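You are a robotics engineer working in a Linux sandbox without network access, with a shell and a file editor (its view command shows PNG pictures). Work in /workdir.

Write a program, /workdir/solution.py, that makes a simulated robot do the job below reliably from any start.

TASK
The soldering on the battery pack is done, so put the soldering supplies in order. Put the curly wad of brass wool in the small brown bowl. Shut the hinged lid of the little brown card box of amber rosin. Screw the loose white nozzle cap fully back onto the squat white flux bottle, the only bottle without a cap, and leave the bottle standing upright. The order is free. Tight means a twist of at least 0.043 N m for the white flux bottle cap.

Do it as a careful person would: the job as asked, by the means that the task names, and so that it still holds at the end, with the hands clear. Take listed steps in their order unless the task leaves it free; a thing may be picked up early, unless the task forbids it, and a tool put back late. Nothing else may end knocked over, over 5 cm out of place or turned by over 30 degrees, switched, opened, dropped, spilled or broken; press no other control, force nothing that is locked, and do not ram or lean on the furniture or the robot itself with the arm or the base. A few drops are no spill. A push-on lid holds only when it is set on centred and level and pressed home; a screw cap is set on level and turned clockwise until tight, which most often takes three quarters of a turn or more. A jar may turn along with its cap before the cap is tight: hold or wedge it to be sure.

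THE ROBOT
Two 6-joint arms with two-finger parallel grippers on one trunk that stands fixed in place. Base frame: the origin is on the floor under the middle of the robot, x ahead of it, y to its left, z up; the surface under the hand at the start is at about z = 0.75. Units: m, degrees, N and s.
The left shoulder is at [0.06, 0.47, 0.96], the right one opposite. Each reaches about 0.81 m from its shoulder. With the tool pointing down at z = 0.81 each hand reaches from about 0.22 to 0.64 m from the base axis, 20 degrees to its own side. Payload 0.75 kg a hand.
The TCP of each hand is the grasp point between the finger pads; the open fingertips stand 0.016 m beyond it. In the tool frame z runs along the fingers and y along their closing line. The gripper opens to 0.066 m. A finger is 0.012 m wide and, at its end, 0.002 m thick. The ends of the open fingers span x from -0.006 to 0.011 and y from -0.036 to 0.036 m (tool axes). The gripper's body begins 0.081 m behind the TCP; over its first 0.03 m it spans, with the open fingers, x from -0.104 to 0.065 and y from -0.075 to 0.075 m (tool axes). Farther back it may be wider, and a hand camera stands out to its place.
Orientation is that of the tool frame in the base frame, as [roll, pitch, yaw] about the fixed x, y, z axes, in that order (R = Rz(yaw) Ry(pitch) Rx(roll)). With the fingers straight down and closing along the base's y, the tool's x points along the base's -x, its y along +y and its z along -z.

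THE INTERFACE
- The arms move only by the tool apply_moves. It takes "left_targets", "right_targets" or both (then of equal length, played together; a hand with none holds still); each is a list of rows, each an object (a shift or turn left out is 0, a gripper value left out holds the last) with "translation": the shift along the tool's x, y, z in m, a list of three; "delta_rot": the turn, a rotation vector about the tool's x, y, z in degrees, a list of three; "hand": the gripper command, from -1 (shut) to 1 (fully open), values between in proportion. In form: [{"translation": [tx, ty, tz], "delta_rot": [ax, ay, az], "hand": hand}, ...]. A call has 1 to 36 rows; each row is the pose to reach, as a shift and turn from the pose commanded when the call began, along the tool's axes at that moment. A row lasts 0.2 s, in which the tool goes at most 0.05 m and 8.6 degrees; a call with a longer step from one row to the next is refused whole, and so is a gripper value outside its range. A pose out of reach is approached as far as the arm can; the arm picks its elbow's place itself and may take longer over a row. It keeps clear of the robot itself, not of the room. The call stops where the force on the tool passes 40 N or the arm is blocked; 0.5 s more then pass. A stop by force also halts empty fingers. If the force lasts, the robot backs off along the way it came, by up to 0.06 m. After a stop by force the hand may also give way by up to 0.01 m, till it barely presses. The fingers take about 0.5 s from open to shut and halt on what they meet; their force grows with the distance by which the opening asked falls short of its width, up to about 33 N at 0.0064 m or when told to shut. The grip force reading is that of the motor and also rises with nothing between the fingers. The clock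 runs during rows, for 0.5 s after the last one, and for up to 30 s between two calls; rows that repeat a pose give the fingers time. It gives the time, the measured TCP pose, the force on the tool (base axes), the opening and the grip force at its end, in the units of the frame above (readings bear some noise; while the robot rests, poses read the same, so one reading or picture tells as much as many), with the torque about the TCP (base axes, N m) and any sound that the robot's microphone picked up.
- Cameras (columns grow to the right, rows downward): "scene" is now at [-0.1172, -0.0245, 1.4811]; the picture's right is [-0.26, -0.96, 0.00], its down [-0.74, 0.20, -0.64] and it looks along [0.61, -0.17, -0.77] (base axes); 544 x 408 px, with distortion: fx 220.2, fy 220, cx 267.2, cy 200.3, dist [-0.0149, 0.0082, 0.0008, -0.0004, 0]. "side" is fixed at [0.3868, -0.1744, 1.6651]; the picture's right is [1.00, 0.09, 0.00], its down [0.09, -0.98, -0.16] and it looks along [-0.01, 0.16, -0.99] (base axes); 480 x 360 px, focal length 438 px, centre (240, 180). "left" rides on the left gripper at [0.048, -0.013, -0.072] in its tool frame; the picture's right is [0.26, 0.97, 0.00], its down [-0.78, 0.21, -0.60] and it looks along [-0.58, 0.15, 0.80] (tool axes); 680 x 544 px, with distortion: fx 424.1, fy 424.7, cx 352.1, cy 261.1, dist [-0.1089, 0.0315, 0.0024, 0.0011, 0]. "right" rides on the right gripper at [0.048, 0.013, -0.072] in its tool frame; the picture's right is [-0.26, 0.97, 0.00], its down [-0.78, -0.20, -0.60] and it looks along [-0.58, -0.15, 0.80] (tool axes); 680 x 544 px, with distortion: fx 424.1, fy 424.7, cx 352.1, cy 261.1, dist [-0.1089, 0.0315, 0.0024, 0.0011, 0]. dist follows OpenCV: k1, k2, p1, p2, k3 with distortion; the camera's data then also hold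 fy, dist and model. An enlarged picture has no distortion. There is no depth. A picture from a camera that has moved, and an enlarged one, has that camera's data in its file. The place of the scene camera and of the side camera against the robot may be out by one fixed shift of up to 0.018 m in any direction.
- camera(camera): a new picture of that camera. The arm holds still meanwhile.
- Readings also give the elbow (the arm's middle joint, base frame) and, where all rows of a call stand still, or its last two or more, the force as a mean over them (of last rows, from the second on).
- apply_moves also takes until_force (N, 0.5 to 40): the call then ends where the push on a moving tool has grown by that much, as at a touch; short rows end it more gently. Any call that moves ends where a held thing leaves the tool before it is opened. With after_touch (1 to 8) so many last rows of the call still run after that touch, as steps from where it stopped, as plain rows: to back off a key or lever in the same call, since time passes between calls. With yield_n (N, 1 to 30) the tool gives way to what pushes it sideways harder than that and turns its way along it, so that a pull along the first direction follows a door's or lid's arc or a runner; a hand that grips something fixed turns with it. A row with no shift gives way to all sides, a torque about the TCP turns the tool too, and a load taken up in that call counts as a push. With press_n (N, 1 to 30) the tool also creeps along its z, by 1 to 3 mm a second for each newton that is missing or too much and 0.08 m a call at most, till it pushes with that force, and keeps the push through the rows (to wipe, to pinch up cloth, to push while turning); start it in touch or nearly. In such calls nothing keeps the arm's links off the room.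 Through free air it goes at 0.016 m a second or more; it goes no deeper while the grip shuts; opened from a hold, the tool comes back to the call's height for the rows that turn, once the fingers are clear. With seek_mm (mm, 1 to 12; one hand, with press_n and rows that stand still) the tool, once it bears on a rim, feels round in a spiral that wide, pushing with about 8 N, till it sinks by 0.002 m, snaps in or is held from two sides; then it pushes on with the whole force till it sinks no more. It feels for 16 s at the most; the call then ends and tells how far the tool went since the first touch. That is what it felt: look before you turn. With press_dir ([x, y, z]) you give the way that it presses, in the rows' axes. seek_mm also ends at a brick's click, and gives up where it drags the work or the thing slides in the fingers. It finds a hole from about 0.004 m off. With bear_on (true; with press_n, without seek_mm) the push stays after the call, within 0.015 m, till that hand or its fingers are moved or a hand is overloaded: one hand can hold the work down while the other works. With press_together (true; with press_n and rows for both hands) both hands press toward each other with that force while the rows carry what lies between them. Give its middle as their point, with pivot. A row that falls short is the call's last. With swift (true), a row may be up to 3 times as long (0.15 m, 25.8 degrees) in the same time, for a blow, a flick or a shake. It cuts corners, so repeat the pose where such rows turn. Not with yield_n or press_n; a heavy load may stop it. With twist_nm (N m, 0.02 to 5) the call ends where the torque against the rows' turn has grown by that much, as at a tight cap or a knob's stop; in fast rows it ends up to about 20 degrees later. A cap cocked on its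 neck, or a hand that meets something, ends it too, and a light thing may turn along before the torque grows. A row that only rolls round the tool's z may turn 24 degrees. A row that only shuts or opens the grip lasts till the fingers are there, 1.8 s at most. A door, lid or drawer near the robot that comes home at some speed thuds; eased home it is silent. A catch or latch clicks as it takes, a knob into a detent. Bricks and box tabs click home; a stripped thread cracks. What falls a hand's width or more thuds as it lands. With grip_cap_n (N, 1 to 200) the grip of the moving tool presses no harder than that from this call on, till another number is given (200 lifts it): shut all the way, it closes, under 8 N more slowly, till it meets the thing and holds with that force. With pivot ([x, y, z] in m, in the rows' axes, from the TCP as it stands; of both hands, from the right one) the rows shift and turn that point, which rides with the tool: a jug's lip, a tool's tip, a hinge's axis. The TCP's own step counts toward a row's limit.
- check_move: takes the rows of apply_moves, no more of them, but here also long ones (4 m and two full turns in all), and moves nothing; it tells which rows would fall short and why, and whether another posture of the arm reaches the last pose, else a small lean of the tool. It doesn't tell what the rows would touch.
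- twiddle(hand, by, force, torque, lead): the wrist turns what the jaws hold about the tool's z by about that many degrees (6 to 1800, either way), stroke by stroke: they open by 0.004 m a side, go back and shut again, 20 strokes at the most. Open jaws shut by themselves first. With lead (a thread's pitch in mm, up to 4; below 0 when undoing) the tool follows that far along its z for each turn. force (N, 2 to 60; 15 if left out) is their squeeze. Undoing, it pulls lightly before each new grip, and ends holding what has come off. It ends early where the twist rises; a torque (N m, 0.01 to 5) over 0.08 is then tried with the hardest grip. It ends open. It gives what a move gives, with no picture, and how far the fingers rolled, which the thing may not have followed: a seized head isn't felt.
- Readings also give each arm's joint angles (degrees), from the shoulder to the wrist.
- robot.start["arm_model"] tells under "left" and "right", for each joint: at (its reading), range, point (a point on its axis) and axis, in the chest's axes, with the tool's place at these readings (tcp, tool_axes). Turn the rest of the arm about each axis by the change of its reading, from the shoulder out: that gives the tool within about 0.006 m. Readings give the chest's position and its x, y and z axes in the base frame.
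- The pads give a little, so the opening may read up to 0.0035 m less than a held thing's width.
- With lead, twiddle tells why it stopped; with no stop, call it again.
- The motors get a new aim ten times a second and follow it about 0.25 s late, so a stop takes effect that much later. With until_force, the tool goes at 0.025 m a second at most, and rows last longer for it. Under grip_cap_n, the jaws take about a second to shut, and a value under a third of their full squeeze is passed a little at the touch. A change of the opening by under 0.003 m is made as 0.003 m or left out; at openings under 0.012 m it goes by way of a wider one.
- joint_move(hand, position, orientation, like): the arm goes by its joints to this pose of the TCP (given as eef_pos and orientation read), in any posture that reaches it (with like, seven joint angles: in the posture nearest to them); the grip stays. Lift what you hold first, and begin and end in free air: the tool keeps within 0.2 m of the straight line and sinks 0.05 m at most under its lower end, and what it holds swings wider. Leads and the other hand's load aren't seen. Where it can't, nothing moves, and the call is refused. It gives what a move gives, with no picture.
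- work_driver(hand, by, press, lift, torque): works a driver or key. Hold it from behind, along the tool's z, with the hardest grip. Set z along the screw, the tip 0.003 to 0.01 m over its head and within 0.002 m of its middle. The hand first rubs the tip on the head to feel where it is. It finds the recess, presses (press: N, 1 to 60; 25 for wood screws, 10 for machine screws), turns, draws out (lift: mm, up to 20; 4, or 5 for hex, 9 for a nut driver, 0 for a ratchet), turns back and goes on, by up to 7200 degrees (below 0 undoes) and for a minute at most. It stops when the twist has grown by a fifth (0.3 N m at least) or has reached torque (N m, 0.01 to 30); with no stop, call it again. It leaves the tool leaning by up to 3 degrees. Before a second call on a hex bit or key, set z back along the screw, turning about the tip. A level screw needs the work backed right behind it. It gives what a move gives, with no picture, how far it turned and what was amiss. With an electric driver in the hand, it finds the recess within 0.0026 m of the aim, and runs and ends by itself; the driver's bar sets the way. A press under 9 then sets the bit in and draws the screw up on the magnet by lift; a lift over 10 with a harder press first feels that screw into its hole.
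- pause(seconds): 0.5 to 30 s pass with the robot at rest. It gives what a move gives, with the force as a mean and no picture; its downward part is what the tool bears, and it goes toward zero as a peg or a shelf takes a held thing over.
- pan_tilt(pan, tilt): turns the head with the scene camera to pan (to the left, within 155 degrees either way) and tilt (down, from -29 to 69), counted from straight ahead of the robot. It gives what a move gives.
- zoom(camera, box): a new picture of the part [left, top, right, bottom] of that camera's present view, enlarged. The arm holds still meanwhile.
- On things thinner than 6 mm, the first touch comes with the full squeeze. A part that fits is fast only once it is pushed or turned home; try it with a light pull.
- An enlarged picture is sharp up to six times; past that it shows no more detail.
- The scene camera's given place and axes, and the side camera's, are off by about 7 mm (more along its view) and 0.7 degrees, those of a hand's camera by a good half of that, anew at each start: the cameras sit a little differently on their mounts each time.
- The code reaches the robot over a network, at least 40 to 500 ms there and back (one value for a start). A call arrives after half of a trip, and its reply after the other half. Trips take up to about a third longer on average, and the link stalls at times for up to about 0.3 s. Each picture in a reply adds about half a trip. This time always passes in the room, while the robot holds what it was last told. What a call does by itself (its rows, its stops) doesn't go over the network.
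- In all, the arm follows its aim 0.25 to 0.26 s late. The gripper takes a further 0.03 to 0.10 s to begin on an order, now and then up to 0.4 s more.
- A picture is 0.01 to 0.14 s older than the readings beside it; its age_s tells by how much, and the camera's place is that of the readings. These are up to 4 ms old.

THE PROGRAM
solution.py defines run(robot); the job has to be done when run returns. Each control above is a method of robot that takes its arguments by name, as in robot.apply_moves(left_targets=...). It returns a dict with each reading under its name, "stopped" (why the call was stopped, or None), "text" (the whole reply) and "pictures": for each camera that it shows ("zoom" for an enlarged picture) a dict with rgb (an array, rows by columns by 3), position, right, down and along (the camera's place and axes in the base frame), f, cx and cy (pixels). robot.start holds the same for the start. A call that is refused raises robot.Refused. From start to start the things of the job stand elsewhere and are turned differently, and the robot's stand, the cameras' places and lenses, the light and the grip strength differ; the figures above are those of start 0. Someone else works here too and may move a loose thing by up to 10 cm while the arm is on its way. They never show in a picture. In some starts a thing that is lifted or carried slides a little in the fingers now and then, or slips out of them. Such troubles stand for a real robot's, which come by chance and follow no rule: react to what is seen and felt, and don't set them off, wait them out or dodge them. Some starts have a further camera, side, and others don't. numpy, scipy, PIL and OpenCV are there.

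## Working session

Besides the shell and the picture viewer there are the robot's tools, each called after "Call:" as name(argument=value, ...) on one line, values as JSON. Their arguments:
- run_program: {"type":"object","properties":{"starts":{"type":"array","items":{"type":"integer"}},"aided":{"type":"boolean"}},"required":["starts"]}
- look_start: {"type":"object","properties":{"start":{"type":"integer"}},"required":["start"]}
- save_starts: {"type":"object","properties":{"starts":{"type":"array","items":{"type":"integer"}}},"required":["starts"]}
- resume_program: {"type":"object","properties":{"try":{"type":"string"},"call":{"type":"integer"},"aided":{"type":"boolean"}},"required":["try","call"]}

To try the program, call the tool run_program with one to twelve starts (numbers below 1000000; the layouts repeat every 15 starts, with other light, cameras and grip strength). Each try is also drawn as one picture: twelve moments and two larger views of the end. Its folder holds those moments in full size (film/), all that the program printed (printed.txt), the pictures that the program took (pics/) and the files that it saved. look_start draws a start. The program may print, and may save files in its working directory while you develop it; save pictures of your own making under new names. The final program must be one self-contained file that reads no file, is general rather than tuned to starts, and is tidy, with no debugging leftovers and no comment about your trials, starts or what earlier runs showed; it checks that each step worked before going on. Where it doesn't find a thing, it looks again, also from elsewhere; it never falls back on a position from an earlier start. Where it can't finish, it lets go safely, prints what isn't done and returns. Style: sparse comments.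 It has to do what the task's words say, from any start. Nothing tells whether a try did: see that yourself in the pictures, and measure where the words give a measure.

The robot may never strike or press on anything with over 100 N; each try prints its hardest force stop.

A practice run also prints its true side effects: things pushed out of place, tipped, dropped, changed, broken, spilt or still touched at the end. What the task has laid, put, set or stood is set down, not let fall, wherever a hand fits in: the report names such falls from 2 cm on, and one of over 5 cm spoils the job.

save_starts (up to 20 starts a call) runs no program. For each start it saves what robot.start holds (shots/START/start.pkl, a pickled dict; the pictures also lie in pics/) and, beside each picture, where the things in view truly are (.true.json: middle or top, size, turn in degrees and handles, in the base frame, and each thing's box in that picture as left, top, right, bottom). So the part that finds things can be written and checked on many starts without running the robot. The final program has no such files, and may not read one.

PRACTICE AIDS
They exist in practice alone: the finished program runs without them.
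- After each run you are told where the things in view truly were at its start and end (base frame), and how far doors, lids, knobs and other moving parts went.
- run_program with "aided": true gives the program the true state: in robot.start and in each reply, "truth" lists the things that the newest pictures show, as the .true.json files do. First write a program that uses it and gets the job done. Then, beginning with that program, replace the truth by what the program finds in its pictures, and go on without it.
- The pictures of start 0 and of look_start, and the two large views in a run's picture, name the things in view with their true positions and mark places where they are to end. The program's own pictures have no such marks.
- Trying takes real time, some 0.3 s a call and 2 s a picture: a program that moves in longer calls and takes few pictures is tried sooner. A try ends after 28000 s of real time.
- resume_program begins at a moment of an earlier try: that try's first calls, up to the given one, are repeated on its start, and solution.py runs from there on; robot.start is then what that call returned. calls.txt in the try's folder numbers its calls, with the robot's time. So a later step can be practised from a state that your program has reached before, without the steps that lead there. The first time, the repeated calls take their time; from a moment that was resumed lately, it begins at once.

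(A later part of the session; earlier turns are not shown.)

View /workdir/runs/035_start174/film.png

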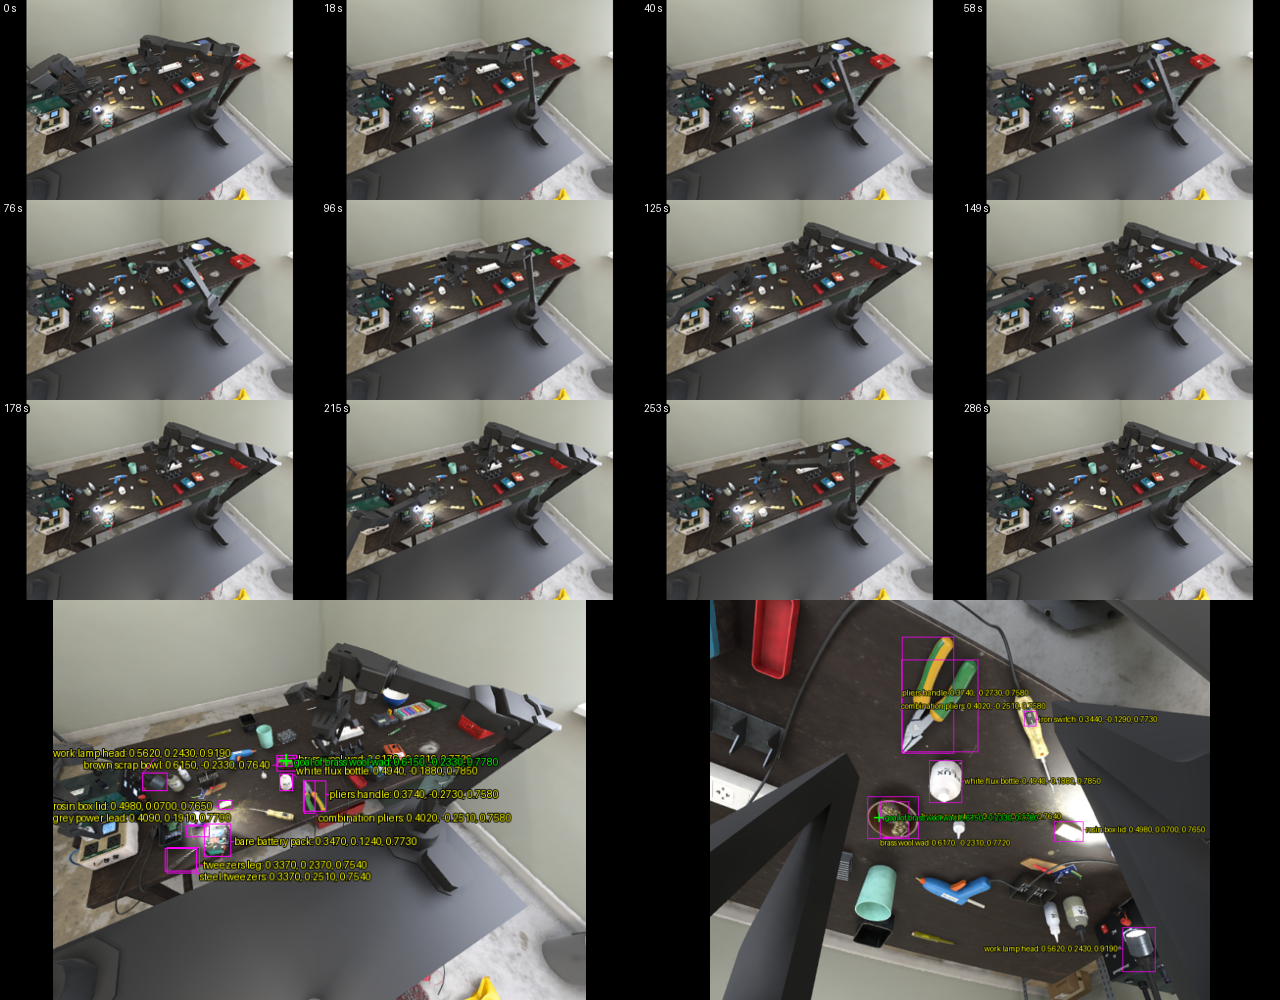

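Call:
run_program(starts=[224,225,226,227,228,229,230,231,232,233,234,235])

```text
start 224: the program ran to its end; ended at 348 s after 204 calls; force stops 0; side effects: none; picture: runs/036_start224/film.png
truly, at the start (base frame, m): brass wool wad middle [0.51, -0.103, 0.758], turned 13.0 degrees; brown scrap bowl middle [0.549, -0.26, 0.764], turned -4.0 degrees; rosin box lid middle [0.519, 0.07, 0.779], turned to 110.0 degrees (shut 0.0, open 140.0); white flux bottle middle [0.603, -0.043, 0.785], turned 107.0 degrees; white balance wire middle [0.322, 0.115, 0.797]; red balance wire middle [0.331, 0.131, 0.798]; yellow balance wire middle [0.328, 0.14, 0.795]; red power lead middle [0.275, 0.112, 0.79]; bare battery pack middle [0.347, 0.124, 0.773], turned -106.0 degrees; grey power lead middle [0.409, 0.191, 0.779]; solder wire middle [0.463, 0.192, 0.78]; work lamp head middle [0.562, 0.244, 0.919], turned to -0.0 degrees (shut -35.0, open 35.0); rosin box middle [0.5, 0.07, 0.757], turned -90.0 degrees; pink wire offcut middle [0.421, 0.2, 0.751]; soldering iron middle [0.378, -0.067, 0.76], turned -118.0 degrees; solder spool middle [0.475, 0.19, 0.763], turned -90.0 degrees
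truly, at the end (base frame, m): brass wool wad middle [0.552, -0.26, 0.773], turned -48.0 degrees; brown scrap bowl middle [0.552, -0.261, 0.764], turned -4.0 degrees; rosin box lid middle [0.497, 0.069, 0.765], turned to -0.0 degrees (shut 0.0, open 140.0); white flux bottle middle [0.445, -0.125, 0.785], turned -114.0 degrees; yellow balance wire middle [0.328, 0.14, 0.795]; red balance wire middle [0.331, 0.131, 0.798]; work lamp head middle [0.562, 0.244, 0.919], turned to -0.0 degrees (shut -35.0, open 35.0); white balance wire middle [0.322, 0.115, 0.797]; pliers handle middle [0.375, -0.273, 0.758], turned to 0.0 degrees (shut 0.0, open 32.0); white flux bottle cap middle [0.445, -0.125, 0.827], turned 146.0 degrees; tweezers leg middle [0.337, 0.237, 0.754], turned to -0.0 degrees (shut 0.0, open 5.0); steel tweezers middle [0.337, 0.251, 0.754], turned -69.0 degrees; combination pliers middle [0.402, -0.251, 0.758], turned -90.0 degrees; grey power lead middle [0.409, 0.191, 0.779]; iron switch middle [0.354, -0.115, 0.773], turned to -12.0 degrees (shut -12.0, open 12.0); bare battery pack middle [0.347, 0.124, 0.773], turned -106.0 degrees
truly, parts that move: rosin box lid turns from 0 (shut) to 140 (open) degrees: 110 at the start, -0 to 110 on the way, -0 at the end; work lamp head turns from -35 (shut) to 35 (open) degrees: -0 at the start, -0 to -0 on the way, -0 at the end; tweezers leg turns from 0 (shut) to 5 (open) degrees: -0 at the start, -0 to -0 on the way, -0 at the end; iron switch turns from -12 (shut) to 12 (open) degrees: -12 at the start, -12 to -12 on the way, -12 at the end; pliers handle turns from 0 (shut) to 32 (open) degrees: 0 at the start, 0 to 0 on the way, 0 at the end; glue gun trigger turns from 0 (shut) to 20 (open) degrees: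 -0 at the start, -0 to -0 on the way, -0 at the end

start 225: the program ran to its end; ended at 303 s after 206 calls; force stops 0; side effects: none; picture: runs/036_start225/film.png
truly, at the start (base frame, m): brass wool wad middle [0.479, -0.039, 0.758], turned 97.0 degrees; brown scrap bowl middle [0.516, -0.245, 0.764], turned -114.0 degrees; rosin box lid middle [0.469, 0.07, 0.779], turned to 110.0 degrees (shut 0.0, open 140.0); white flux bottle middle [0.567, -0.031, 0.785], turned 132.0 degrees; work lamp head middle [0.512, 0.244, 0.919], turned to -0.0 degrees (shut -35.0, open 35.0); solder wire middle [0.413, 0.192, 0.78]; grey power lead middle [0.359, 0.191, 0.779]; solder spool middle [0.425, 0.19, 0.763], turned -90.0 degrees; bare battery pack middle [0.297, 0.124, 0.773], turned -106.0 degrees; pink wire offcut middle [0.371, 0.2, 0.751]; battery case lid middle [0.402, 0.272, 0.765], turned 88.0 degrees; rosin box middle [0.45, 0.07, 0.757], turned -90.0 degrees; red power lead middle [0.225, 0.112, 0.79]; steel tweezers middle [0.287, 0.251, 0.754], turned -69.0 degrees; tweezers leg middle [0.287, 0.237, 0.754], turned to -0.0 degrees (shut 0.0, open 5.0); glue gun cord middle [0.398, 0.302, 0.751]
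truly, at the end (base frame, m): brass wool wad middle [0.516, -0.244, 0.773], turned 72.0 degrees; brown scrap bowl middle [0.518, -0.245, 0.764], turned -113.0 degrees; rosin box lid middle [0.447, 0.069, 0.765], turned to -0.0 degrees (shut 0.0, open 140.0); white flux bottle middle [0.438, -0.122, 0.785], turned -1.0 degrees; work lamp head middle [0.512, 0.244, 0.919], turned to -0.0 degrees (shut -35.0, open 35.0); pliers handle middle [0.325, -0.273, 0.758], turned to 0.0 degrees (shut 0.0, open 32.0); grey power lead middle [0.359, 0.191, 0.779]; combination pliers middle [0.352, -0.251, 0.758], turned -90.0 degrees; tweezers leg middle [0.287, 0.237, 0.754], turned to -0.0 degrees (shut 0.0, open 5.0); steel tweezers middle [0.287, 0.251, 0.754], turned -69.0 degrees; red power lead middle [0.225, 0.112, 0.79]; white flux bottle cap middle [0.438, -0.122, 0.827], turned -121.0 degrees; solder wire middle [0.413, 0.192, 0.78]; iron switch middle [0.304, -0.115, 0.773], turned to -12.0 degrees (shut -12.0, open 12.0); bare battery pack middle [0.297, 0.124, 0.773], turned -106.0 degrees; direct socket middle [0.414, 0.432, 0.805], turned -88.0 degrees
truly, parts that move: rosin box lid turns from 0 (shut) to 140 (open) degrees: 110 at the start, -0 to 110 on the way, -0 at the end; work lamp head turns from -35 (shut) to 35 (open) degrees: -0 at the start, -0 to -0 on the way, -0 at the end; tweezers leg turns from 0 (shut) to 5 (open) degrees: -0 at the start, -0 to -0 on the way, -0 at the end; pliers handle turns from 0 (shut) to 32 (open) degrees: 0 at the start, 0 to 0 on the way, 0 at the end; iron switch turns from -12 (shut) to 12 (open) degrees: -12 at the start, -12 to -12 on the way, -12 at the end; glue gun trigger turns from 0 (shut) to 20 (open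) degrees: -0 at the start, -0 to -0 on the way, -0 at the end

start 226: the program ran to its end; ended at 1443 s after 722 calls; force stops 0; side effects: none; picture: runs/036_start226/film.png
truly, at the start (base frame, m): brass wool wad middle [0.482, -0.034, 0.758], turned 9.0 degrees; brown scrap bowl middle [0.54, -0.311, 0.764], turned 156.0 degrees; rosin box lid middle [0.469, 0.07, 0.779], turned to 110.0 degrees (shut 0.0, open 140.0); white flux bottle middle [0.555, -0.043, 0.785], turned 172.0 degrees; red balance wire middle [0.281, 0.131, 0.798]; white balance wire middle [0.272, 0.115, 0.797]; yellow balance wire middle [0.278, 0.14, 0.795]; bare battery pack middle [0.297, 0.124, 0.773], turned -106.0 degrees; work lamp head middle [0.512, 0.243, 0.919], turned to -0.0 degrees (shut -35.0, open 35.0); grey power lead middle [0.359, 0.191, 0.779]; red power lead middle [0.225, 0.112, 0.79]; solder wire middle [0.413, 0.192, 0.78]; solder spool middle [0.425, 0.19, 0.763], turned -90.0 degrees; rosin box middle [0.45, 0.07, 0.757], turned -90.0 degrees; pink wire offcut middle [0.371, 0.2, 0.751]; steel tweezers middle [0.287, 0.251, 0.754], turned -69.0 degrees
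truly, at the end (base frame, m): brass wool wad middle [0.547, -0.308, 0.77], turned -108.0 degrees; brown scrap bowl middle [0.545, -0.31, 0.764], turned 156.0 degrees; rosin box lid middle [0.447, 0.07, 0.765], turned to -0.0 degrees (shut 0.0, open 140.0); white flux bottle middle [0.647, -0.055, 0.785], turned 174.0 degrees; work lamp head middle [0.512, 0.243, 0.919], turned to -0.0 degrees (shut -35.0, open 35.0); red balance wire middle [0.281, 0.131, 0.798]; yellow balance wire middle [0.278, 0.14, 0.795]; white balance wire middle [0.272, 0.115, 0.797]; grey power lead middle [0.359, 0.191, 0.779]; tweezers leg middle [0.287, 0.237, 0.754], turned to -0.0 degrees (shut 0.0, open 5.0); steel tweezers middle [0.287, 0.251, 0.754], turned -69.0 degrees; red power lead middle [0.225, 0.112, 0.79]; pliers handle middle [0.324, -0.273, 0.758], turned to 0.0 degrees (shut 0.0, open 32.0); combination pliers middle [0.352, -0.251, 0.758], turned -90.0 degrees; solder wire middle [0.413, 0.192, 0.78]; bare battery pack middle [0.297, 0.124, 0.773], turned -106.0 degrees
truly, parts that move: rosin box lid turns from 0 (shut) to 140 (open) degrees: 110 at the start, -0 to 110 on the way, -0 at the end; work lamp head turns from -35 (shut) to 35 (open) degrees: -0 at the start, -0 to -0 on the way, -0 at the end; tweezers leg turns from 0 (shut) to 5 (open) degrees: -0 at the start, -0 to -0 on the way, -0 at the end; iron switch turns from -12 (shut) to 12 (open) degrees: -12 at the start, -12 to -12 on the way, -12 at the end; pliers handle turns from 0 (shut) to 32 (open) degrees: 0 at the start, 0 to 0 on the way, 0 at the end; glue gun trigger turns from 0 (shut) to 20 (open) degrees: -0 at the start, -0 to -0 on the way, -0 at the end
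Not done: the flux bottle is not capped (the bottle could not be gripped).

start 227: the program ran to its end; ended at 300 s after 192 calls; force stops 0; side effects: none; picture: runs/036_start227/film.png
truly, at the start (base frame, m): brass wool wad middle [0.434, -0.117, 0.758], turned -90.0 degrees; brown scrap bowl middle [0.527, -0.325, 0.764], turned 69.0 degrees; rosin box lid middle [0.469, 0.02, 0.779], turned to 110.0 degrees (shut 0.0, open 140.0); white flux bottle middle [0.516, -0.092, 0.785], turned 15.0 degrees; red balance wire middle [0.281, 0.081, 0.798]; yellow balance wire middle [0.278, 0.09, 0.795]; white balance wire middle [0.272, 0.065, 0.797]; grey power lead middle [0.359, 0.141, 0.779]; bare battery pack middle [0.297, 0.074, 0.773], turned -106.0 degrees; work lamp head middle [0.512, 0.193, 0.919], turned to -0.0 degrees (shut -35.0, open 35.0); solder wire middle [0.413, 0.142, 0.78]; red power lead middle [0.225, 0.062, 0.79]; solder spool middle [0.425, 0.14, 0.763], turned -90.0 degrees; pink wire offcut middle [0.371, 0.15, 0.751]; steel tweezers middle [0.287, 0.201, 0.754], turned -69.0 degrees; tweezers leg middle [0.287, 0.187, 0.754], turned to -0.0 degrees (shut 0.0, open 5.0)
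truly, at the end (base frame, m): brass wool wad middle [0.531, -0.325, 0.771], turned -116.0 degrees; brown scrap bowl middle [0.529, -0.325, 0.764], turned 69.0 degrees; rosin box lid middle [0.448, 0.019, 0.765], turned to -0.0 degrees (shut 0.0, open 140.0); white flux bottle middle [0.435, -0.115, 0.785], turned -86.0 degrees; work lamp head middle [0.512, 0.193, 0.919], turned to -0.0 degrees (shut -35.0, open 35.0); iron switch middle [0.304, -0.165, 0.773], turned to -12.0 degrees (shut -12.0, open 12.0); test bulb middle [0.471, 0.454, 0.876], turned -88.0 degrees; direct socket middle [0.414, 0.382, 0.805], turned -88.0 degrees; combination pliers middle [0.352, -0.301, 0.758], turned -90.0 degrees; pliers handle middle [0.324, -0.323, 0.758], turned to 0.0 degrees (shut 0.0, open 32.0); yellow balance wire middle [0.278, 0.09, 0.795]; red balance wire middle [0.281, 0.081, 0.798]; steel tweezers middle [0.287, 0.201, 0.754], turned -69.0 degrees; tweezers leg middle [0.287, 0.187, 0.754], turned to -0.0 degrees (shut 0.0, open 5.0); white flux bottle cap middle [0.435, -0.115, 0.827], turned -114.0 degrees; grey power lead middle [0.359, 0.141, 0.779]
truly, parts that move: rosin box lid turns from 0 (shut) to 140 (open) degrees: 110 at the start, -0 to 110 on the way, -0 at the end; work lamp head turns from -35 (shut) to 35 (open) degrees: -0 at the start, -0 to -0 on the way, -0 at the end; tweezers leg turns from 0 (shut) to 5 (open) degrees: -0 at the start, -0 to -0 on the way, -0 at the end; iron switch turns from -12 (shut) to 12 (open) degrees: -12 at the start, -12 to -12 on the way, -12 at the end; pliers handle turns from 0 (shut) to 32 (open) degrees: 0 at the start, 0 to 0 on the way, 0 at the end; glue gun trigger turns from 0 (shut) to 20 (open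) degrees: -0 at the start, -0 to -0 on the way, -0 at the end

start 228: the program ran to its end; ended at 310 s after 189 calls; force stops 0; side effects: none; picture: runs/036_start228/film.png
truly, at the start (base frame, m): brass wool wad middle [0.469, -0.04, 0.758], turned -77.0 degrees; brown scrap bowl middle [0.565, -0.246, 0.764], turned -45.0 degrees; rosin box lid middle [0.469, 0.07, 0.779], turned to 110.0 degrees (shut 0.0, open 140.0); white flux bottle middle [0.557, -0.043, 0.785], turned 173.0 degrees; work lamp head middle [0.512, 0.243, 0.919], turned to -0.0 degrees (shut -35.0, open 35.0); grey power lead middle [0.359, 0.191, 0.779]; solder wire middle [0.413, 0.192, 0.78]; solder spool middle [0.425, 0.19, 0.763], turned -90.0 degrees; bare battery pack middle [0.297, 0.124, 0.773], turned -106.0 degrees; pink wire offcut middle [0.371, 0.2, 0.751]; battery case lid middle [0.402, 0.272, 0.765], turned 88.0 degrees; steel tweezers middle [0.287, 0.251, 0.754], turned -69.0 degrees; rosin box middle [0.45, 0.07, 0.757], turned -90.0 degrees; tweezers leg middle [0.287, 0.237, 0.754], turned to -0.0 degrees (shut 0.0, open 5.0); glue gun cord middle [0.398, 0.302, 0.751]; glue gun plug middle [0.434, 0.337, 0.758], turned -98.0 degrees
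truly, at the end (base frame, m): brass wool wad middle [0.569, -0.241, 0.769], turned -129.0 degrees; brown scrap bowl middle [0.565, -0.246, 0.764], turned -45.0 degrees; rosin box lid middle [0.447, 0.069, 0.765], turned to -0.0 degrees (shut 0.0, open 140.0); white flux bottle middle [0.44, -0.128, 0.785], turned 65.0 degrees; work lamp head middle [0.512, 0.243, 0.919], turned to -0.0 degrees (shut -35.0, open 35.0); grey power lead middle [0.359, 0.191, 0.779]; pliers handle middle [0.324, -0.273, 0.758], turned to 0.0 degrees (shut 0.0, open 32.0); tweezers leg middle [0.287, 0.237, 0.754], turned to -0.0 degrees (shut 0.0, open 5.0); steel tweezers middle [0.287, 0.251, 0.754], turned -69.0 degrees; combination pliers middle [0.352, -0.251, 0.758], turned -90.0 degrees; white flux bottle cap middle [0.441, -0.128, 0.827], turned -84.0 degrees; solder wire middle [0.413, 0.192, 0.78]; bare battery pack middle [0.297, 0.124, 0.773], turned -106.0 degrees; iron switch middle [0.304, -0.115, 0.773], turned to -12.0 degrees (shut -12.0, open 12.0); direct socket middle [0.414, 0.432, 0.805], turned -88.0 degrees; battery case lid middle [0.402, 0.272, 0.765], turned 88.0 degrees
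truly, parts that move: rosin box lid turns from 0 (shut) to 140 (open) degrees: 110 at the start, -0 to 110 on the way, -0 at the end; work lamp head turns from -35 (shut) to 35 (open) degrees: -0 at the start, -0 to -0 on the way, -0 at the end; tweezers leg turns from 0 (shut) to 5 (open) degrees: -0 at the start, -0 to -0 on the way, -0 at the end; iron switch turns from -12 (shut) to 12 (open) degrees: -12 at the start, -12 to -12 on the way, -12 at the end; pliers handle turns from 0 (shut) to 32 (open) degrees: 0 at the start, 0 to 0 on the way, 0 at the end; glue gun trigger turns from 0 (shut) to 20 (open) degrees: -0 at the start, -0 to -0 on the way, -0 at the end

start 229: the program ran to its end; ended at 380 s after 246 calls; force stops 0; side effects: none; picture: runs/036_start229/film.png
truly, at the start (base frame, m): brass wool wad middle [0.443, -0.08, 0.758], turned -76.0 degrees; brown scrap bowl middle [0.564, -0.208, 0.764], turned -129.0 degrees; rosin box lid middle [0.469, 0.07, 0.779], turned to 110.0 degrees (shut 0.0, open 140.0); white flux bottle middle [0.543, -0.048, 0.785], turned 158.0 degrees; red balance wire middle [0.281, 0.131, 0.798]; white balance wire middle [0.272, 0.115, 0.797]; yellow balance wire middle [0.278, 0.14, 0.795]; bare battery pack middle [0.297, 0.124, 0.773], turned -106.0 degrees; grey power lead middle [0.359, 0.191, 0.779]; red power lead middle [0.225, 0.112, 0.79]; solder wire middle [0.413, 0.192, 0.78]; work lamp head middle [0.512, 0.243, 0.919], turned to -0.0 degrees (shut -35.0, open 35.0); solder spool middle [0.425, 0.19, 0.763], turned -90.0 degrees; rosin box middle [0.45, 0.07, 0.757], turned -90.0 degrees; iron switch middle [0.304, -0.115, 0.773], turned to -12.0 degrees (shut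 -12.0, open 12.0); pink wire offcut middle [0.371, 0.2, 0.751]
truly, at the end (base frame, m): brass wool wad middle [0.564, -0.207, 0.771], turned -99.0 degrees; brown scrap bowl middle [0.563, -0.208, 0.764], turned -129.0 degrees; rosin box lid middle [0.447, 0.069, 0.765], turned to -0.0 degrees (shut 0.0, open 140.0); white flux bottle middle [0.439, -0.132, 0.785], turned 72.0 degrees; work lamp head middle [0.512, 0.243, 0.919], turned to -0.0 degrees (shut -35.0, open 35.0); red balance wire middle [0.281, 0.131, 0.798]; yellow balance wire middle [0.278, 0.14, 0.795]; white balance wire middle [0.272, 0.115, 0.797]; pliers handle middle [0.324, -0.273, 0.758], turned to 0.0 degrees (shut 0.0, open 32.0); combination pliers middle [0.352, -0.251, 0.758], turned -90.0 degrees; grey power lead middle [0.359, 0.191, 0.779]; white flux bottle cap middle [0.439, -0.132, 0.827], turned -110.0 degrees; tweezers leg middle [0.287, 0.237, 0.754], turned to -0.0 degrees (shut 0.0, open 5.0); steel tweezers middle [0.287, 0.251, 0.754], turned -69.0 degrees; red power lead middle [0.225, 0.112, 0.79]; iron switch middle [0.304, -0.115, 0.773], turned to -12.0 degrees (shut -12.0, open 12.0)
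truly, parts that move: rosin box lid turns from 0 (shut) to 140 (open) degrees: 110 at the start, 0 to 110 on the way, -0 at the end; work lamp head turns from -35 (shut) to 35 (open) degrees: -0 at the start, -0 to -0 on the way, -0 at the end; iron switch turns from -12 (shut) to 12 (open) degrees: -12 at the start, -12 to -12 on the way, -12 at the end; pliers handle turns from 0 (shut) to 32 (open) degrees: 0 at the start, 0 to 0 on the way, 0 at the end; tweezers leg turns from 0 (shut) to 5 (open) degrees: -0 at the start, -0 to -0 on the way, -0 at the end; glue gun trigger turns from 0 (shut) to 20 (open) degrees: -0 at the start, -0 to -0 on the way, -0 at the end

start 230: the program ran to its end; ended at 320 s after 201 calls; force stops 0; side effects: none; picture: runs/036_start230/film.png
truly, at the start (base frame, m): brass wool wad middle [0.445, -0.048, 0.758], turned -156.0 degrees; brown scrap bowl middle [0.568, -0.283, 0.764], turned -91.0 degrees; rosin box lid middle [0.469, 0.07, 0.779], turned to 110.0 degrees (shut 0.0, open 140.0); white flux bottle middle [0.527, -0.054, 0.785], turned 88.0 degrees; red balance wire middle [0.281, 0.131, 0.798]; white balance wire middle [0.272, 0.115, 0.797]; yellow balance wire middle [0.278, 0.14, 0.795]; bare battery pack middle [0.297, 0.124, 0.773], turned -106.0 degrees; grey power lead middle [0.359, 0.191, 0.779]; work lamp head middle [0.512, 0.243, 0.919], turned to -0.0 degrees (shut -35.0, open 35.0); solder wire middle [0.413, 0.192, 0.78]; solder spool middle [0.425, 0.19, 0.763], turned -90.0 degrees; rosin box middle [0.45, 0.07, 0.757], turned -90.0 degrees; pink wire offcut middle [0.371, 0.2, 0.751]; iron switch middle [0.304, -0.115, 0.773], turned to -12.0 degrees (shut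 -12.0, open 12.0); combination pliers middle [0.352, -0.251, 0.758], turned -90.0 degrees
truly, at the end (base frame, m): brass wool wad middle [0.57, -0.284, 0.772], turned 174.0 degrees; brown scrap bowl middle [0.568, -0.282, 0.764], turned -92.0 degrees; rosin box lid middle [0.448, 0.07, 0.765], turned to -0.0 degrees (shut 0.0, open 140.0); white flux bottle middle [0.436, -0.135, 0.785], turned -71.0 degrees; work lamp head middle [0.512, 0.243, 0.919], turned to -0.0 degrees (shut -35.0, open 35.0); yellow balance wire middle [0.278, 0.14, 0.795]; red balance wire middle [0.281, 0.131, 0.798]; white balance wire middle [0.272, 0.115, 0.797]; pliers handle middle [0.324, -0.273, 0.758], turned to 0.0 degrees (shut 0.0, open 32.0); grey power lead middle [0.359, 0.191, 0.779]; combination pliers middle [0.352, -0.251, 0.758], turned -90.0 degrees; tweezers leg middle [0.287, 0.237, 0.754], turned to -0.0 degrees (shut 0.0, open 5.0); steel tweezers middle [0.287, 0.251, 0.754], turned -69.0 degrees; white flux bottle cap middle [0.436, -0.135, 0.827], turned -168.0 degrees; red power lead middle [0.225, 0.112, 0.79]; solder wire middle [0.413, 0.192, 0.78]
truly, parts that move: rosin box lid turns from 0 (shut) to 140 (open) degrees: 110 at the start, -0 to 110 on the way, -0 at the end; work lamp head turns from -35 (shut) to 35 (open) degrees: -0 at the start, -0 to -0 on the way, -0 at the end; iron switch turns from -12 (shut) to 12 (open) degrees: -12 at the start, -12 to -12 on the way, -12 at the end; pliers handle turns from 0 (shut) to 32 (open) degrees: 0 at the start, 0 to 0 on the way, 0 at the end; tweezers leg turns from 0 (shut) to 5 (open) degrees: -0 at the start, -0 to -0 on the way, -0 at the end; glue gun trigger turns from 0 (shut) to 20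 (open) degrees: -0 at the start, -0 to -0 on the way, -0 at the end

start 231: the program ran to its end; ended at 280 s after 182 calls; force stops 0; side effects: none; picture: runs/036_start231/film.png
truly, at the start (base frame, m): brass wool wad middle [0.518, -0.029, 0.758], turned -110.0 degrees; brown scrap bowl middle [0.563, -0.26, 0.764], turned 160.0 degrees; rosin box lid middle [0.519, 0.07, 0.779], turned to 110.0 degrees (shut 0.0, open 140.0); white flux bottle middle [0.603, -0.054, 0.785], turned 94.0 degrees; red balance wire middle [0.331, 0.131, 0.798]; white balance wire middle [0.322, 0.115, 0.797]; yellow balance wire middle [0.328, 0.14, 0.795]; red power lead middle [0.275, 0.112, 0.79]; bare battery pack middle [0.347, 0.124, 0.773], turned -106.0 degrees; grey power lead middle [0.409, 0.191, 0.779]; solder wire middle [0.463, 0.192, 0.78]; combination pliers middle [0.402, -0.251, 0.758], turned -90.0 degrees; iron switch middle [0.354, -0.115, 0.773], turned to -12.0 degrees (shut -12.0, open 12.0); work lamp head middle [0.562, 0.243, 0.919], turned to -0.0 degrees (shut -35.0, open 35.0); pliers handle middle [0.374, -0.273, 0.758], turned to 0.0 degrees (shut 0.0, open 32.0); pink wire offcut middle [0.421, 0.2, 0.751]
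truly, at the end (base frame, m): brass wool wad middle [0.568, -0.259, 0.773], turned -128.0 degrees; brown scrap bowl middle [0.566, -0.26, 0.764], turned 159.0 degrees; rosin box lid middle [0.498, 0.07, 0.765], turned to -0.0 degrees (shut 0.0, open 140.0); white flux bottle middle [0.468, -0.157, 0.785], turned -58.0 degrees; yellow balance wire middle [0.328, 0.14, 0.795]; red balance wire middle [0.331, 0.131, 0.798]; white balance wire middle [0.322, 0.115, 0.797]; work lamp head middle [0.562, 0.243, 0.919], turned to -0.0 degrees (shut -35.0, open 35.0); red power lead middle [0.275, 0.112, 0.79]; pliers handle middle [0.374, -0.273, 0.758], turned to 0.0 degrees (shut 0.0, open 32.0); white flux bottle cap middle [0.468, -0.157, 0.827], turned -76.0 degrees; tweezers leg middle [0.337, 0.237, 0.754], turned to -0.0 degrees (shut 0.0, open 5.0); combination pliers middle [0.402, -0.251, 0.758], turned -90.0 degrees; steel tweezers middle [0.337, 0.251, 0.754], turned -69.0 degrees; grey power lead middle [0.409, 0.191, 0.779]; iron switch middle [0.354, -0.115, 0.773], turned to -12.0 degrees (shut -12.0, open 12.0)
truly, parts that move: rosin box lid turns from 0 (shut) to 140 (open) degrees: 110 at the start, -0 to 110 on the way, -0 at the end; iron switch turns from -12 (shut) to 12 (open) degrees: -12 at the start, -12 to -12 on the way, -12 at the end; work lamp head turns from -35 (shut) to 35 (open) degrees: -0 at the start, -0 to -0 on the way, -0 at the end; pliers handle turns from 0 (shut) to 32 (open) degrees: 0 at the start, 0 to 0 on the way, 0 at the end; tweezers leg turns from 0 (shut) to 5 (open) degrees: -0 at the start, -0 to -0 on the way, -0 at the end; glue gun trigger turns from 0 (shut) to 20 (open) degrees: -0 at the start, -0 to -0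 on the way, -0 at the end

start 232: the program ran to its end; ended at 342 s after 215 calls; force stops 0; side effects: none; picture: runs/036_start232/film.png
truly, at the start (base frame, m): brass wool wad middle [0.444, -0.084, 0.758], turned -108.0 degrees; brown scrap bowl middle [0.504, -0.295, 0.764], turned 176.0 degrees; rosin box lid middle [0.469, 0.07, 0.779], turned to 110.0 degrees (shut 0.0, open 140.0); white flux bottle middle [0.542, -0.06, 0.785], turned -68.0 degrees; combination pliers middle [0.352, -0.251, 0.758], turned -90.0 degrees; pliers handle middle [0.324, -0.273, 0.758], turned to 0.0 degrees (shut 0.0, open 32.0); work lamp head middle [0.512, 0.243, 0.919], turned to -0.0 degrees (shut -35.0, open 35.0); iron switch middle [0.304, -0.115, 0.773], turned to -12.0 degrees (shut -12.0, open 12.0); red balance wire middle [0.281, 0.131, 0.798]; yellow balance wire middle [0.278, 0.14, 0.795]; white balance wire middle [0.272, 0.115, 0.797]; soldering iron middle [0.328, -0.067, 0.76], turned -118.0 degrees; grey power lead middle [0.359, 0.191, 0.779]; red power lead middle [0.225, 0.112, 0.79]; bare battery pack middle [0.297, 0.124, 0.773], turned -106.0 degrees; solder wire middle [0.413, 0.192, 0.78]
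truly, at the end (base frame, m): brass wool wad middle [0.509, -0.293, 0.772], turned -132.0 degrees; brown scrap bowl middle [0.506, -0.295, 0.764], turned 177.0 degrees; rosin box lid middle [0.447, 0.069, 0.765], turned to -0.0 degrees (shut 0.0, open 140.0); white flux bottle middle [0.441, -0.133, 0.785], turned 78.0 degrees; work lamp head middle [0.512, 0.243, 0.919], turned to -0.0 degrees (shut -35.0, open 35.0); yellow balance wire middle [0.278, 0.14, 0.795]; red balance wire middle [0.281, 0.131, 0.798]; pliers handle middle [0.324, -0.273, 0.758], turned to 0.0 degrees (shut 0.0, open 32.0); combination pliers middle [0.352, -0.251, 0.758], turned -90.0 degrees; white balance wire middle [0.272, 0.115, 0.797]; grey power lead middle [0.359, 0.191, 0.779]; white flux bottle cap middle [0.441, -0.133, 0.827], turned 125.0 degrees; tweezers leg middle [0.287, 0.237, 0.754], turned to -0.0 degrees (shut 0.0, open 5.0); steel tweezers middle [0.287, 0.251, 0.754], turned -69.0 degrees; red power lead middle [0.225, 0.112, 0.79]; iron switch middle [0.304, -0.115, 0.773], turned to -12.0 degrees (shut -12.0, open 12.0)
truly, parts that move: rosin box lid turns from 0 (shut) to 140 (open) degrees: 110 at the start, -0 to 110 on the way, -0 at the end; pliers handle turns from 0 (shut) to 32 (open) degrees: 0 at the start, 0 to 0 on the way, 0 at the end; work lamp head turns from -35 (shut) to 35 (open) degrees: -0 at the start, -0 to -0 on the way, -0 at the end; iron switch turns from -12 (shut) to 12 (open) degrees: -12 at the start, -12 to -12 on the way, -12 at the end; tweezers leg turns from 0 (shut) to 5 (open) degrees: -0 at the start, -0 to -0 on the way, -0 at the end; glue gun trigger turns from 0 (shut) to 20 (open) degrees: -0 at the start, -0 to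 -0 on the way, -0 at the end

start 233: the program ran to its end; ended at 276 s after 197 calls; force stops 0; side effects: none; picture: runs/036_start233/film.png
truly, at the start (base frame, m): brass wool wad middle [0.477, -0.113, 0.758], turned 171.0 degrees; brown scrap bowl middle [0.537, -0.269, 0.764], turned -55.0 degrees; rosin box lid middle [0.469, 0.07, 0.779], turned to 110.0 degrees (shut 0.0, open 140.0); white flux bottle middle [0.524, -0.025, 0.785], turned 163.0 degrees; red balance wire middle [0.281, 0.131, 0.798]; white balance wire middle [0.272, 0.115, 0.797]; yellow balance wire middle [0.278, 0.14, 0.795]; bare battery pack middle [0.297, 0.124, 0.773], turned -106.0 degrees; grey power lead middle [0.359, 0.191, 0.779]; solder wire middle [0.413, 0.192, 0.78]; rosin box middle [0.45, 0.07, 0.757], turned -90.0 degrees; work lamp head middle [0.512, 0.243, 0.919], turned to -0.0 degrees (shut -35.0, open 35.0); solder spool middle [0.425, 0.19, 0.763], turned -90.0 degrees; pink wire offcut middle [0.371, 0.2, 0.751]; combination pliers middle [0.352, -0.251, 0.758], turned -90.0 degrees; tweezers leg middle [0.287, 0.237, 0.754], turned to -0.0 degrees (shut 0.0, open 5.0)
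truly, at the end (base frame, m): brass wool wad middle [0.538, -0.271, 0.77], turned 138.0 degrees; brown scrap bowl middle [0.537, -0.269, 0.764], turned -55.0 degrees; rosin box lid middle [0.447, 0.07, 0.765], turned to -0.0 degrees (shut 0.0, open 140.0); white flux bottle middle [0.423, -0.111, 0.785], turned 21.0 degrees; work lamp head middle [0.512, 0.243, 0.919], turned to -0.0 degrees (shut -35.0, open 35.0); red balance wire middle [0.281, 0.131, 0.798]; yellow balance wire middle [0.278, 0.14, 0.795]; white balance wire middle [0.272, 0.115, 0.797]; pliers handle middle [0.324, -0.273, 0.758], turned to 0.0 degrees (shut 0.0, open 32.0); grey power lead middle [0.359, 0.191, 0.779]; combination pliers middle [0.352, -0.251, 0.758], turned -90.0 degrees; tweezers leg middle [0.287, 0.237, 0.754], turned to -0.0 degrees (shut 0.0, open 5.0); steel tweezers middle [0.287, 0.251, 0.754], turned -69.0 degrees; white flux bottle cap middle [0.423, -0.111, 0.827], turned -140.0 degrees; solder wire middle [0.413, 0.192, 0.78]; bare battery pack middle [0.297, 0.124, 0.773], turned -106.0 degrees
truly, parts that move: rosin box lid turns from 0 (shut) to 140 (open) degrees: 110 at the start, -0 to 110 on the way, -0 at the end; work lamp head turns from -35 (shut) to 35 (open) degrees: -0 at the start, -0 to -0 on the way, -0 at the end; tweezers leg turns from 0 (shut) to 5 (open) degrees: -0 at the start, -0 to -0 on the way, -0 at the end; pliers handle turns from 0 (shut) to 32 (open) degrees: 0 at the start, 0 to 0 on the way, 0 at the end; iron switch turns from -12 (shut) to 12 (open) degrees: -12 at the start, -12 to -12 on the way, -12 at the end; glue gun trigger turns from 0 (shut) to 20 (open) degrees: -0 at the start, -0 to -0 on the way, -0 at the end

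start 234: the program ran to its end; ended at 280 s after 199 calls; force stops 0; side effects: none; picture: runs/036_start234/film.png
truly, at the start (base frame, m): brass wool wad middle [0.493, -0.053, 0.758], turned -61.0 degrees; brown scrap bowl middle [0.613, -0.234, 0.764], turned -13.0 degrees; rosin box lid middle [0.519, 0.07, 0.779], turned to 110.0 degrees (shut 0.0, open 140.0); white flux bottle middle [0.576, -0.028, 0.785], turned -95.0 degrees; iron switch middle [0.354, -0.115, 0.773], turned to -12.0 degrees (shut -12.0, open 12.0); soldering iron middle [0.378, -0.067, 0.76], turned -118.0 degrees; combination pliers middle [0.402, -0.251, 0.758], turned -90.0 degrees; pliers handle middle [0.374, -0.273, 0.758], turned to 0.0 degrees (shut 0.0, open 32.0); red balance wire middle [0.331, 0.131, 0.798]; white balance wire middle [0.322, 0.115, 0.797]; yellow balance wire middle [0.328, 0.14, 0.795]; red power lead middle [0.275, 0.112, 0.79]; bare battery pack middle [0.347, 0.124, 0.773], turned -106.0 degrees; grey power lead middle [0.409, 0.191, 0.779]; work lamp head middle [0.562, 0.243, 0.919], turned to -0.0 degrees (shut -35.0, open 35.0); white flux bottle cap middle [0.59, -0.115, 0.768], turned -90.0 degrees
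truly, at the end (base frame, m): brass wool wad middle [0.615, -0.227, 0.77], turned -102.0 degrees; brown scrap bowl middle [0.615, -0.233, 0.764], turned -14.0 degrees; rosin box lid middle [0.497, 0.069, 0.765], turned to -0.0 degrees (shut 0.0, open 140.0); white flux bottle middle [0.456, -0.136, 0.785], turned 59.0 degrees; yellow balance wire middle [0.328, 0.14, 0.795]; red balance wire middle [0.331, 0.131, 0.798]; white balance wire middle [0.322, 0.115, 0.797]; work lamp head middle [0.562, 0.243, 0.919], turned to -0.0 degrees (shut -35.0, open 35.0); red power lead middle [0.275, 0.112, 0.79]; pliers handle middle [0.374, -0.273, 0.758], turned to 0.0 degrees (shut 0.0, open 32.0); tweezers leg middle [0.337, 0.237, 0.754], turned to -0.0 degrees (shut 0.0, open 5.0); steel tweezers middle [0.337, 0.251, 0.754], turned -69.0 degrees; white flux bottle cap middle [0.456, -0.136, 0.827], turned -118.0 degrees; combination pliers middle [0.402, -0.251, 0.758], turned -90.0 degrees; grey power lead middle [0.409, 0.191, 0.779]; iron switch middle [0.354, -0.115, 0.773], turned to -12.0 degrees (shut -12.0, open 12.0)
truly, parts that move: rosin box lid turns from 0 (shut) to 140 (open) degrees: 110 at the start, -0 to 110 on the way, -0 at the end; iron switch turns from -12 (shut) to 12 (open) degrees: -12 at the start, -12 to -12 on the way, -12 at the end; pliers handle turns from 0 (shut) to 32 (open) degrees: 0 at the start, 0 to 0 on the way, 0 at the end; work lamp head turns from -35 (shut) to 35 (open) degrees: -0 at the start, -0 to -0 on the way, -0 at the end; tweezers leg turns from 0 (shut) to 5 (open) degrees: -0 at the start, -0 to -0 on the way, -0 at the end; glue gun trigger turns from 0 (shut) to 20 (open) degrees: -0 at the start, -0 to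 -0 on the way, -0 at the end

start 235: the program ran to its end; ended at 328 s after 220 calls; force stops 0; side effects: none; picture: runs/036_start235/film.png
truly, at the start (base frame, m): brass wool wad middle [0.476, 0.005, 0.758], turned 93.0 degrees; brown scrap bowl middle [0.51, -0.202, 0.764], turned -75.0 degrees; rosin box lid middle [0.469, 0.12, 0.779], turned to 110.0 degrees (shut 0.0, open 140.0); white flux bottle middle [0.567, 0.015, 0.785], turned -143.0 degrees; red balance wire middle [0.281, 0.181, 0.798]; white balance wire middle [0.272, 0.165, 0.797]; yellow balance wire middle [0.278, 0.19, 0.795]; iron switch middle [0.304, -0.065, 0.773], turned to -12.0 degrees (shut -12.0, open 12.0); combination pliers middle [0.352, -0.201, 0.758], turned -90.0 degrees; red power lead middle [0.225, 0.162, 0.79]; bare battery pack middle [0.297, 0.174, 0.773], turned -106.0 degrees; work lamp head middle [0.512, 0.293, 0.919], turned to -0.0 degrees (shut -35.0, open 35.0); soldering iron middle [0.328, -0.017, 0.76], turned -118.0 degrees; pliers handle middle [0.324, -0.223, 0.758], turned to 0.0 degrees (shut 0.0, open 32.0); grey power lead middle [0.359, 0.241, 0.779]; solder wire middle [0.413, 0.242, 0.78]
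truly, at the end (base frame, m): brass wool wad middle [0.512, -0.203, 0.77], turned 61.0 degrees; brown scrap bowl middle [0.513, -0.202, 0.764], turned -75.0 degrees; rosin box lid middle [0.446, 0.118, 0.765], turned to -0.0 degrees (shut 0.0, open 140.0); white flux bottle middle [0.423, -0.108, 0.785], turned -141.0 degrees; work lamp head middle [0.512, 0.293, 0.919], turned to -0.0 degrees (shut -35.0, open 35.0); red balance wire middle [0.281, 0.181, 0.798]; yellow balance wire middle [0.278, 0.19, 0.795]; white balance wire middle [0.272, 0.165, 0.797]; red power lead middle [0.225, 0.162, 0.79]; grey power lead middle [0.359, 0.241, 0.779]; bare battery pack middle [0.297, 0.174, 0.773], turned -106.0 degrees; tweezers leg middle [0.287, 0.287, 0.754], turned to -0.0 degrees (shut 0.0, open 5.0); steel tweezers middle [0.287, 0.301, 0.754], turned -69.0 degrees; pliers handle middle [0.324, -0.223, 0.758], turned to 0.0 degrees (shut 0.0, open 32.0); solder wire middle [0.413, 0.242, 0.78]; combination pliers middle [0.352, -0.201, 0.758], turned -90.0 degrees
truly, parts that move: rosin box lid turns from 0 (shut) to 140 (open) degrees: 110 at the start, -0 to 110 on the way, -0 at the end; iron switch turns from -12 (shut) to 12 (open) degrees: -12 at the start, -12 to -12 on the way, -12 at the end; work lamp head turns from -35 (shut) to 35 (open) degrees: -0 at the start, -0 to -0 on the way, -0 at the end; pliers handle turns from 0 (shut) to 32 (open) degrees: 0 at the start, 0 to 0 on the way, 0 at the end; tweezers leg turns from 0 (shut) to 5 (open) degrees: -0 at the start, -0 to -0 on the way, -0 at the end; glue gun trigger turns from 0 (shut) to 20 (open) degrees: -0 at the start, -0 to -0 on the way, -0 at the end
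```

View /workdir/runs/036_start226/film.png

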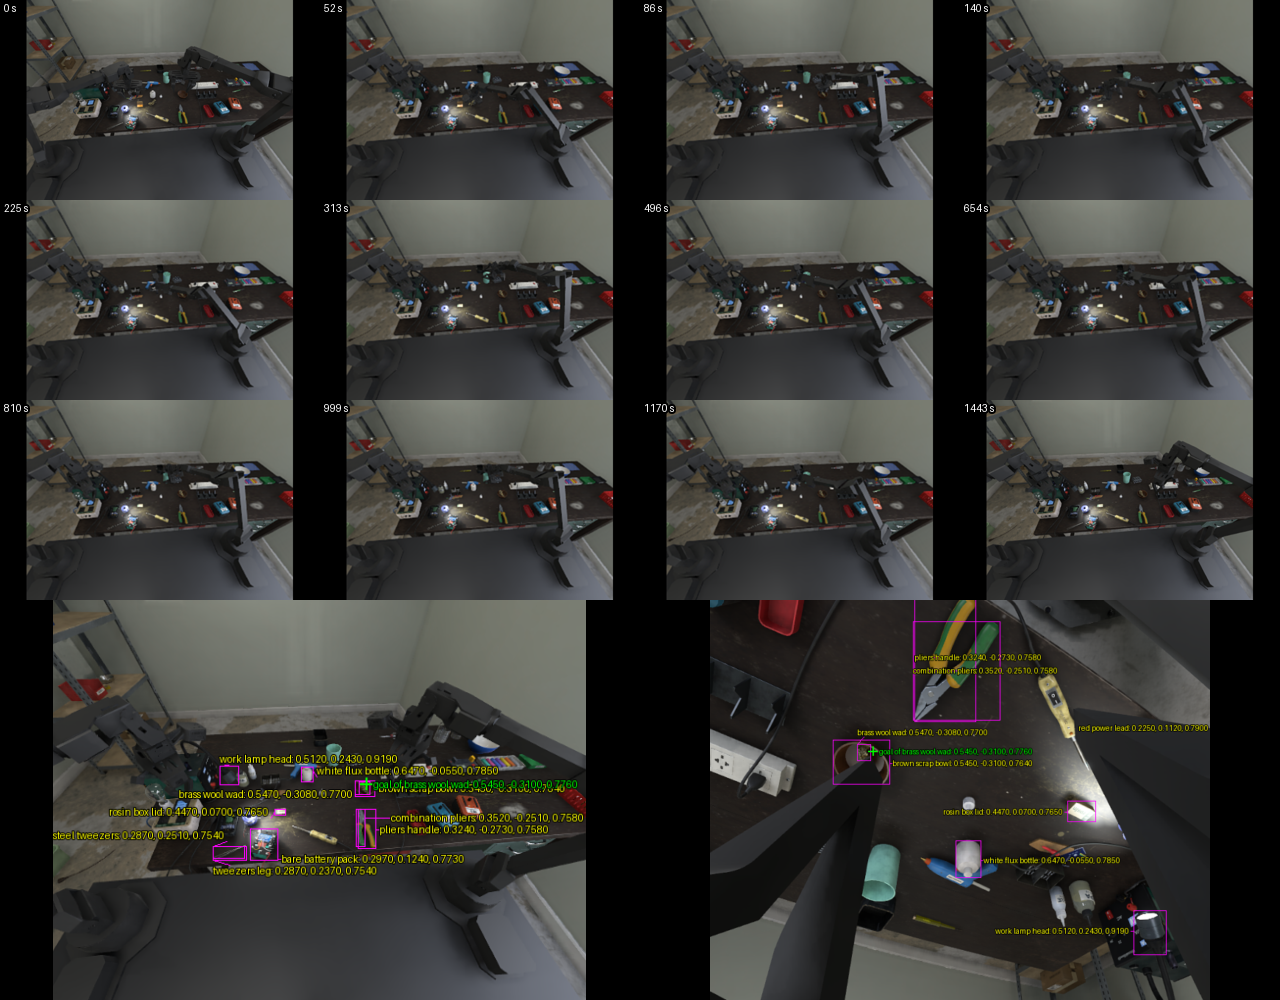

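```bash
cd /workdir && cp solution.py solution_036.py; cat dev/sh2.py; ls runs/036_start226/pics | grep png | wc -l; sed -n 60,170p runs/036_start226/calls.txt | cut -c1-170
```

```text
import sys,glob,cv2,numpy as np,os
run,cols,sc=sys.argv[1],int(sys.argv[2]),float(sys.argv[3]);lo,hi=(int(a) for a in (sys.argv[4:6] or (1,9999)))
fs=[f for f in sorted(glob.glob(f'runs/{run}/pics/*right.png')) if lo<=int(os.path.basename(f)[:3])<=hi]
ims=[]
for f in fs:
    im=cv2.resize(cv2.imread(f),None,fx=sc,fy=sc,interpolation=cv2.INTER_AREA);im=(255*(im/255.)**.75).astype(np.uint8)
    cv2.putText(im,os.path.basename(f)[:3],(3,14),0,.5,(0,255,255),1);ims.append(im)
while len(ims)%cols:ims.append(ims[0]*0)
cv2.imwrite('view/a.png',np.vstack([np.hstack(ims[i:i+cols]) for i in range(0,len(ims),cols)]))
203
60 88.9 s apply_moves
61 89.8 s apply_moves
62 91.5 s apply_moves
63 92.7 s apply_moves
64 97.6 s apply_moves
65 97.8 s camera
66 98.8 s apply_moves
67 103.7 s apply_moves
68 107.2 s apply_moves
69 107.3 s camera
70 109.2 s apply_moves
71 110.4 s apply_moves
72 110.6 s camera
73 111.6 s apply_moves
74 116.4 s apply_moves
75 117.9 s apply_moves
76 118.0 s camera
77 119.0 s apply_moves
78 121.3 s apply_moves
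79 121.5 s camera
80 123.8 s apply_moves
81 125.4 s apply_moves
82 125.6 s camera
83 127.3 s apply_moves
84 132.2 s apply_moves
85 133.1 s apply_moves
86 134.3 s apply_moves
87 136.0 s apply_moves
88 137.7 s apply_moves
89 138.9 s apply_moves
90 139.1 s camera
91 140.1 s apply_moves
92 144.6 s apply_moves
93 144.7 s camera
94 146.6 s apply_moves
95 148.6 s apply_moves
96 148.8 s camera
97 150.8 s apply_moves
98 154.1 s apply_moves
99 154.2 s camera
100 156.8 s apply_moves
101 157.0 s camera
102 159.6 s apply_moves
103 164.6 s apply_moves
104 166.5 s apply_moves
105 166.6 s camera
106 169.4 s apply_moves
107 174.3 s apply_moves
108 177.4 s apply_moves
109 177.5 s camera
110 180.1 s apply_moves
111 180.2 s camera
112 182.5 s apply_moves
113 187.4 s apply_moves
114 189.7 s apply_moves
115 189.8 s camera
116 191.8 s apply_moves
117 196.7 s apply_moves
118 199.7 s apply_moves
119 199.9 s camera
120 202.5 s apply_moves
121 202.6 s camera
122 204.9 s apply_moves
123 209.8 s apply_moves
124 211.7 s apply_moves
125 211.8 s camera
126 214.0 s apply_moves
127 218.9 s apply_moves
128 222.1 s apply_moves
129 222.3 s camera
130 224.9 s apply_moves
131 225.0 s camera
132 227.3 s apply_moves
133 232.2 s apply_moves
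134 234.4 s apply_moves
135 234.6 s camera
136 237.0 s apply_moves
137 241.9 s apply_moves
138 244.9 s apply_moves
139 245.1 s camera
140 247.7 s apply_moves
141 247.8 s camera
142 250.1 s apply_moves
143 255.2 s apply_moves
144 257.5 s apply_moves
145 257.6 s camera
146 259.4 s apply_moves
147 264.3 s apply_moves
148 267.4 s apply_moves
149 267.5 s camera
150 270.0 s apply_moves
151 270.2 s camera
152 272.4 s apply_moves
153 277.2 s apply_moves
154 279.1 s apply_moves
155 279.2 s camera
156 281.1 s apply_moves
157 282.0 s apply_moves
158 282.8 s apply_moves
159 283.7 s apply_moves
160 284.6 s apply_moves
161 289.4 s apply_moves
162 291.3 s apply_moves
163 291.4 s camera
164 292.9 s apply_moves
165 295.0 s apply_moves
166 295.1 s camera
167 297.0 s apply_moves
168 300.3 s apply_moves
169 300.4 s camera
170 303.1 s apply_moves
```

```bash
cd /workdir && ls runs/036_start226/pics | grep png | sed -n 1,50p | tr '\n' ' '; python3 dev/sh2.py 036_start226 4 0.5 20 35
```

```text
000_left.png 000_right.png 000_scene.png 000_side.png 008_right.png 011_right.png 017_right.png 022_right.png 027_right.png 030_right.png 034_right.png 038_right.png 055_right.png 059_right.png 068_right.png 070_right.png 081_right.png 086_right.png 090_right.png 095_right.png 098_right.png 102_right.png 111_right.png 115_right.png 119_right.png 122_right.png 125_right.png 130_right.png 135_right.png 137_right.png 142_right.png 147_right.png 149_right.png 154_right.png 158_right.png 161_right.png 165_right.png 170_right.png 172_right.png 177_right.png 182_right.png 184_right.png 189_right.png 197_right.png 201_right.png 204_right.png 206_right.png 211_right.png 215_right.png 217_right.png 
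```

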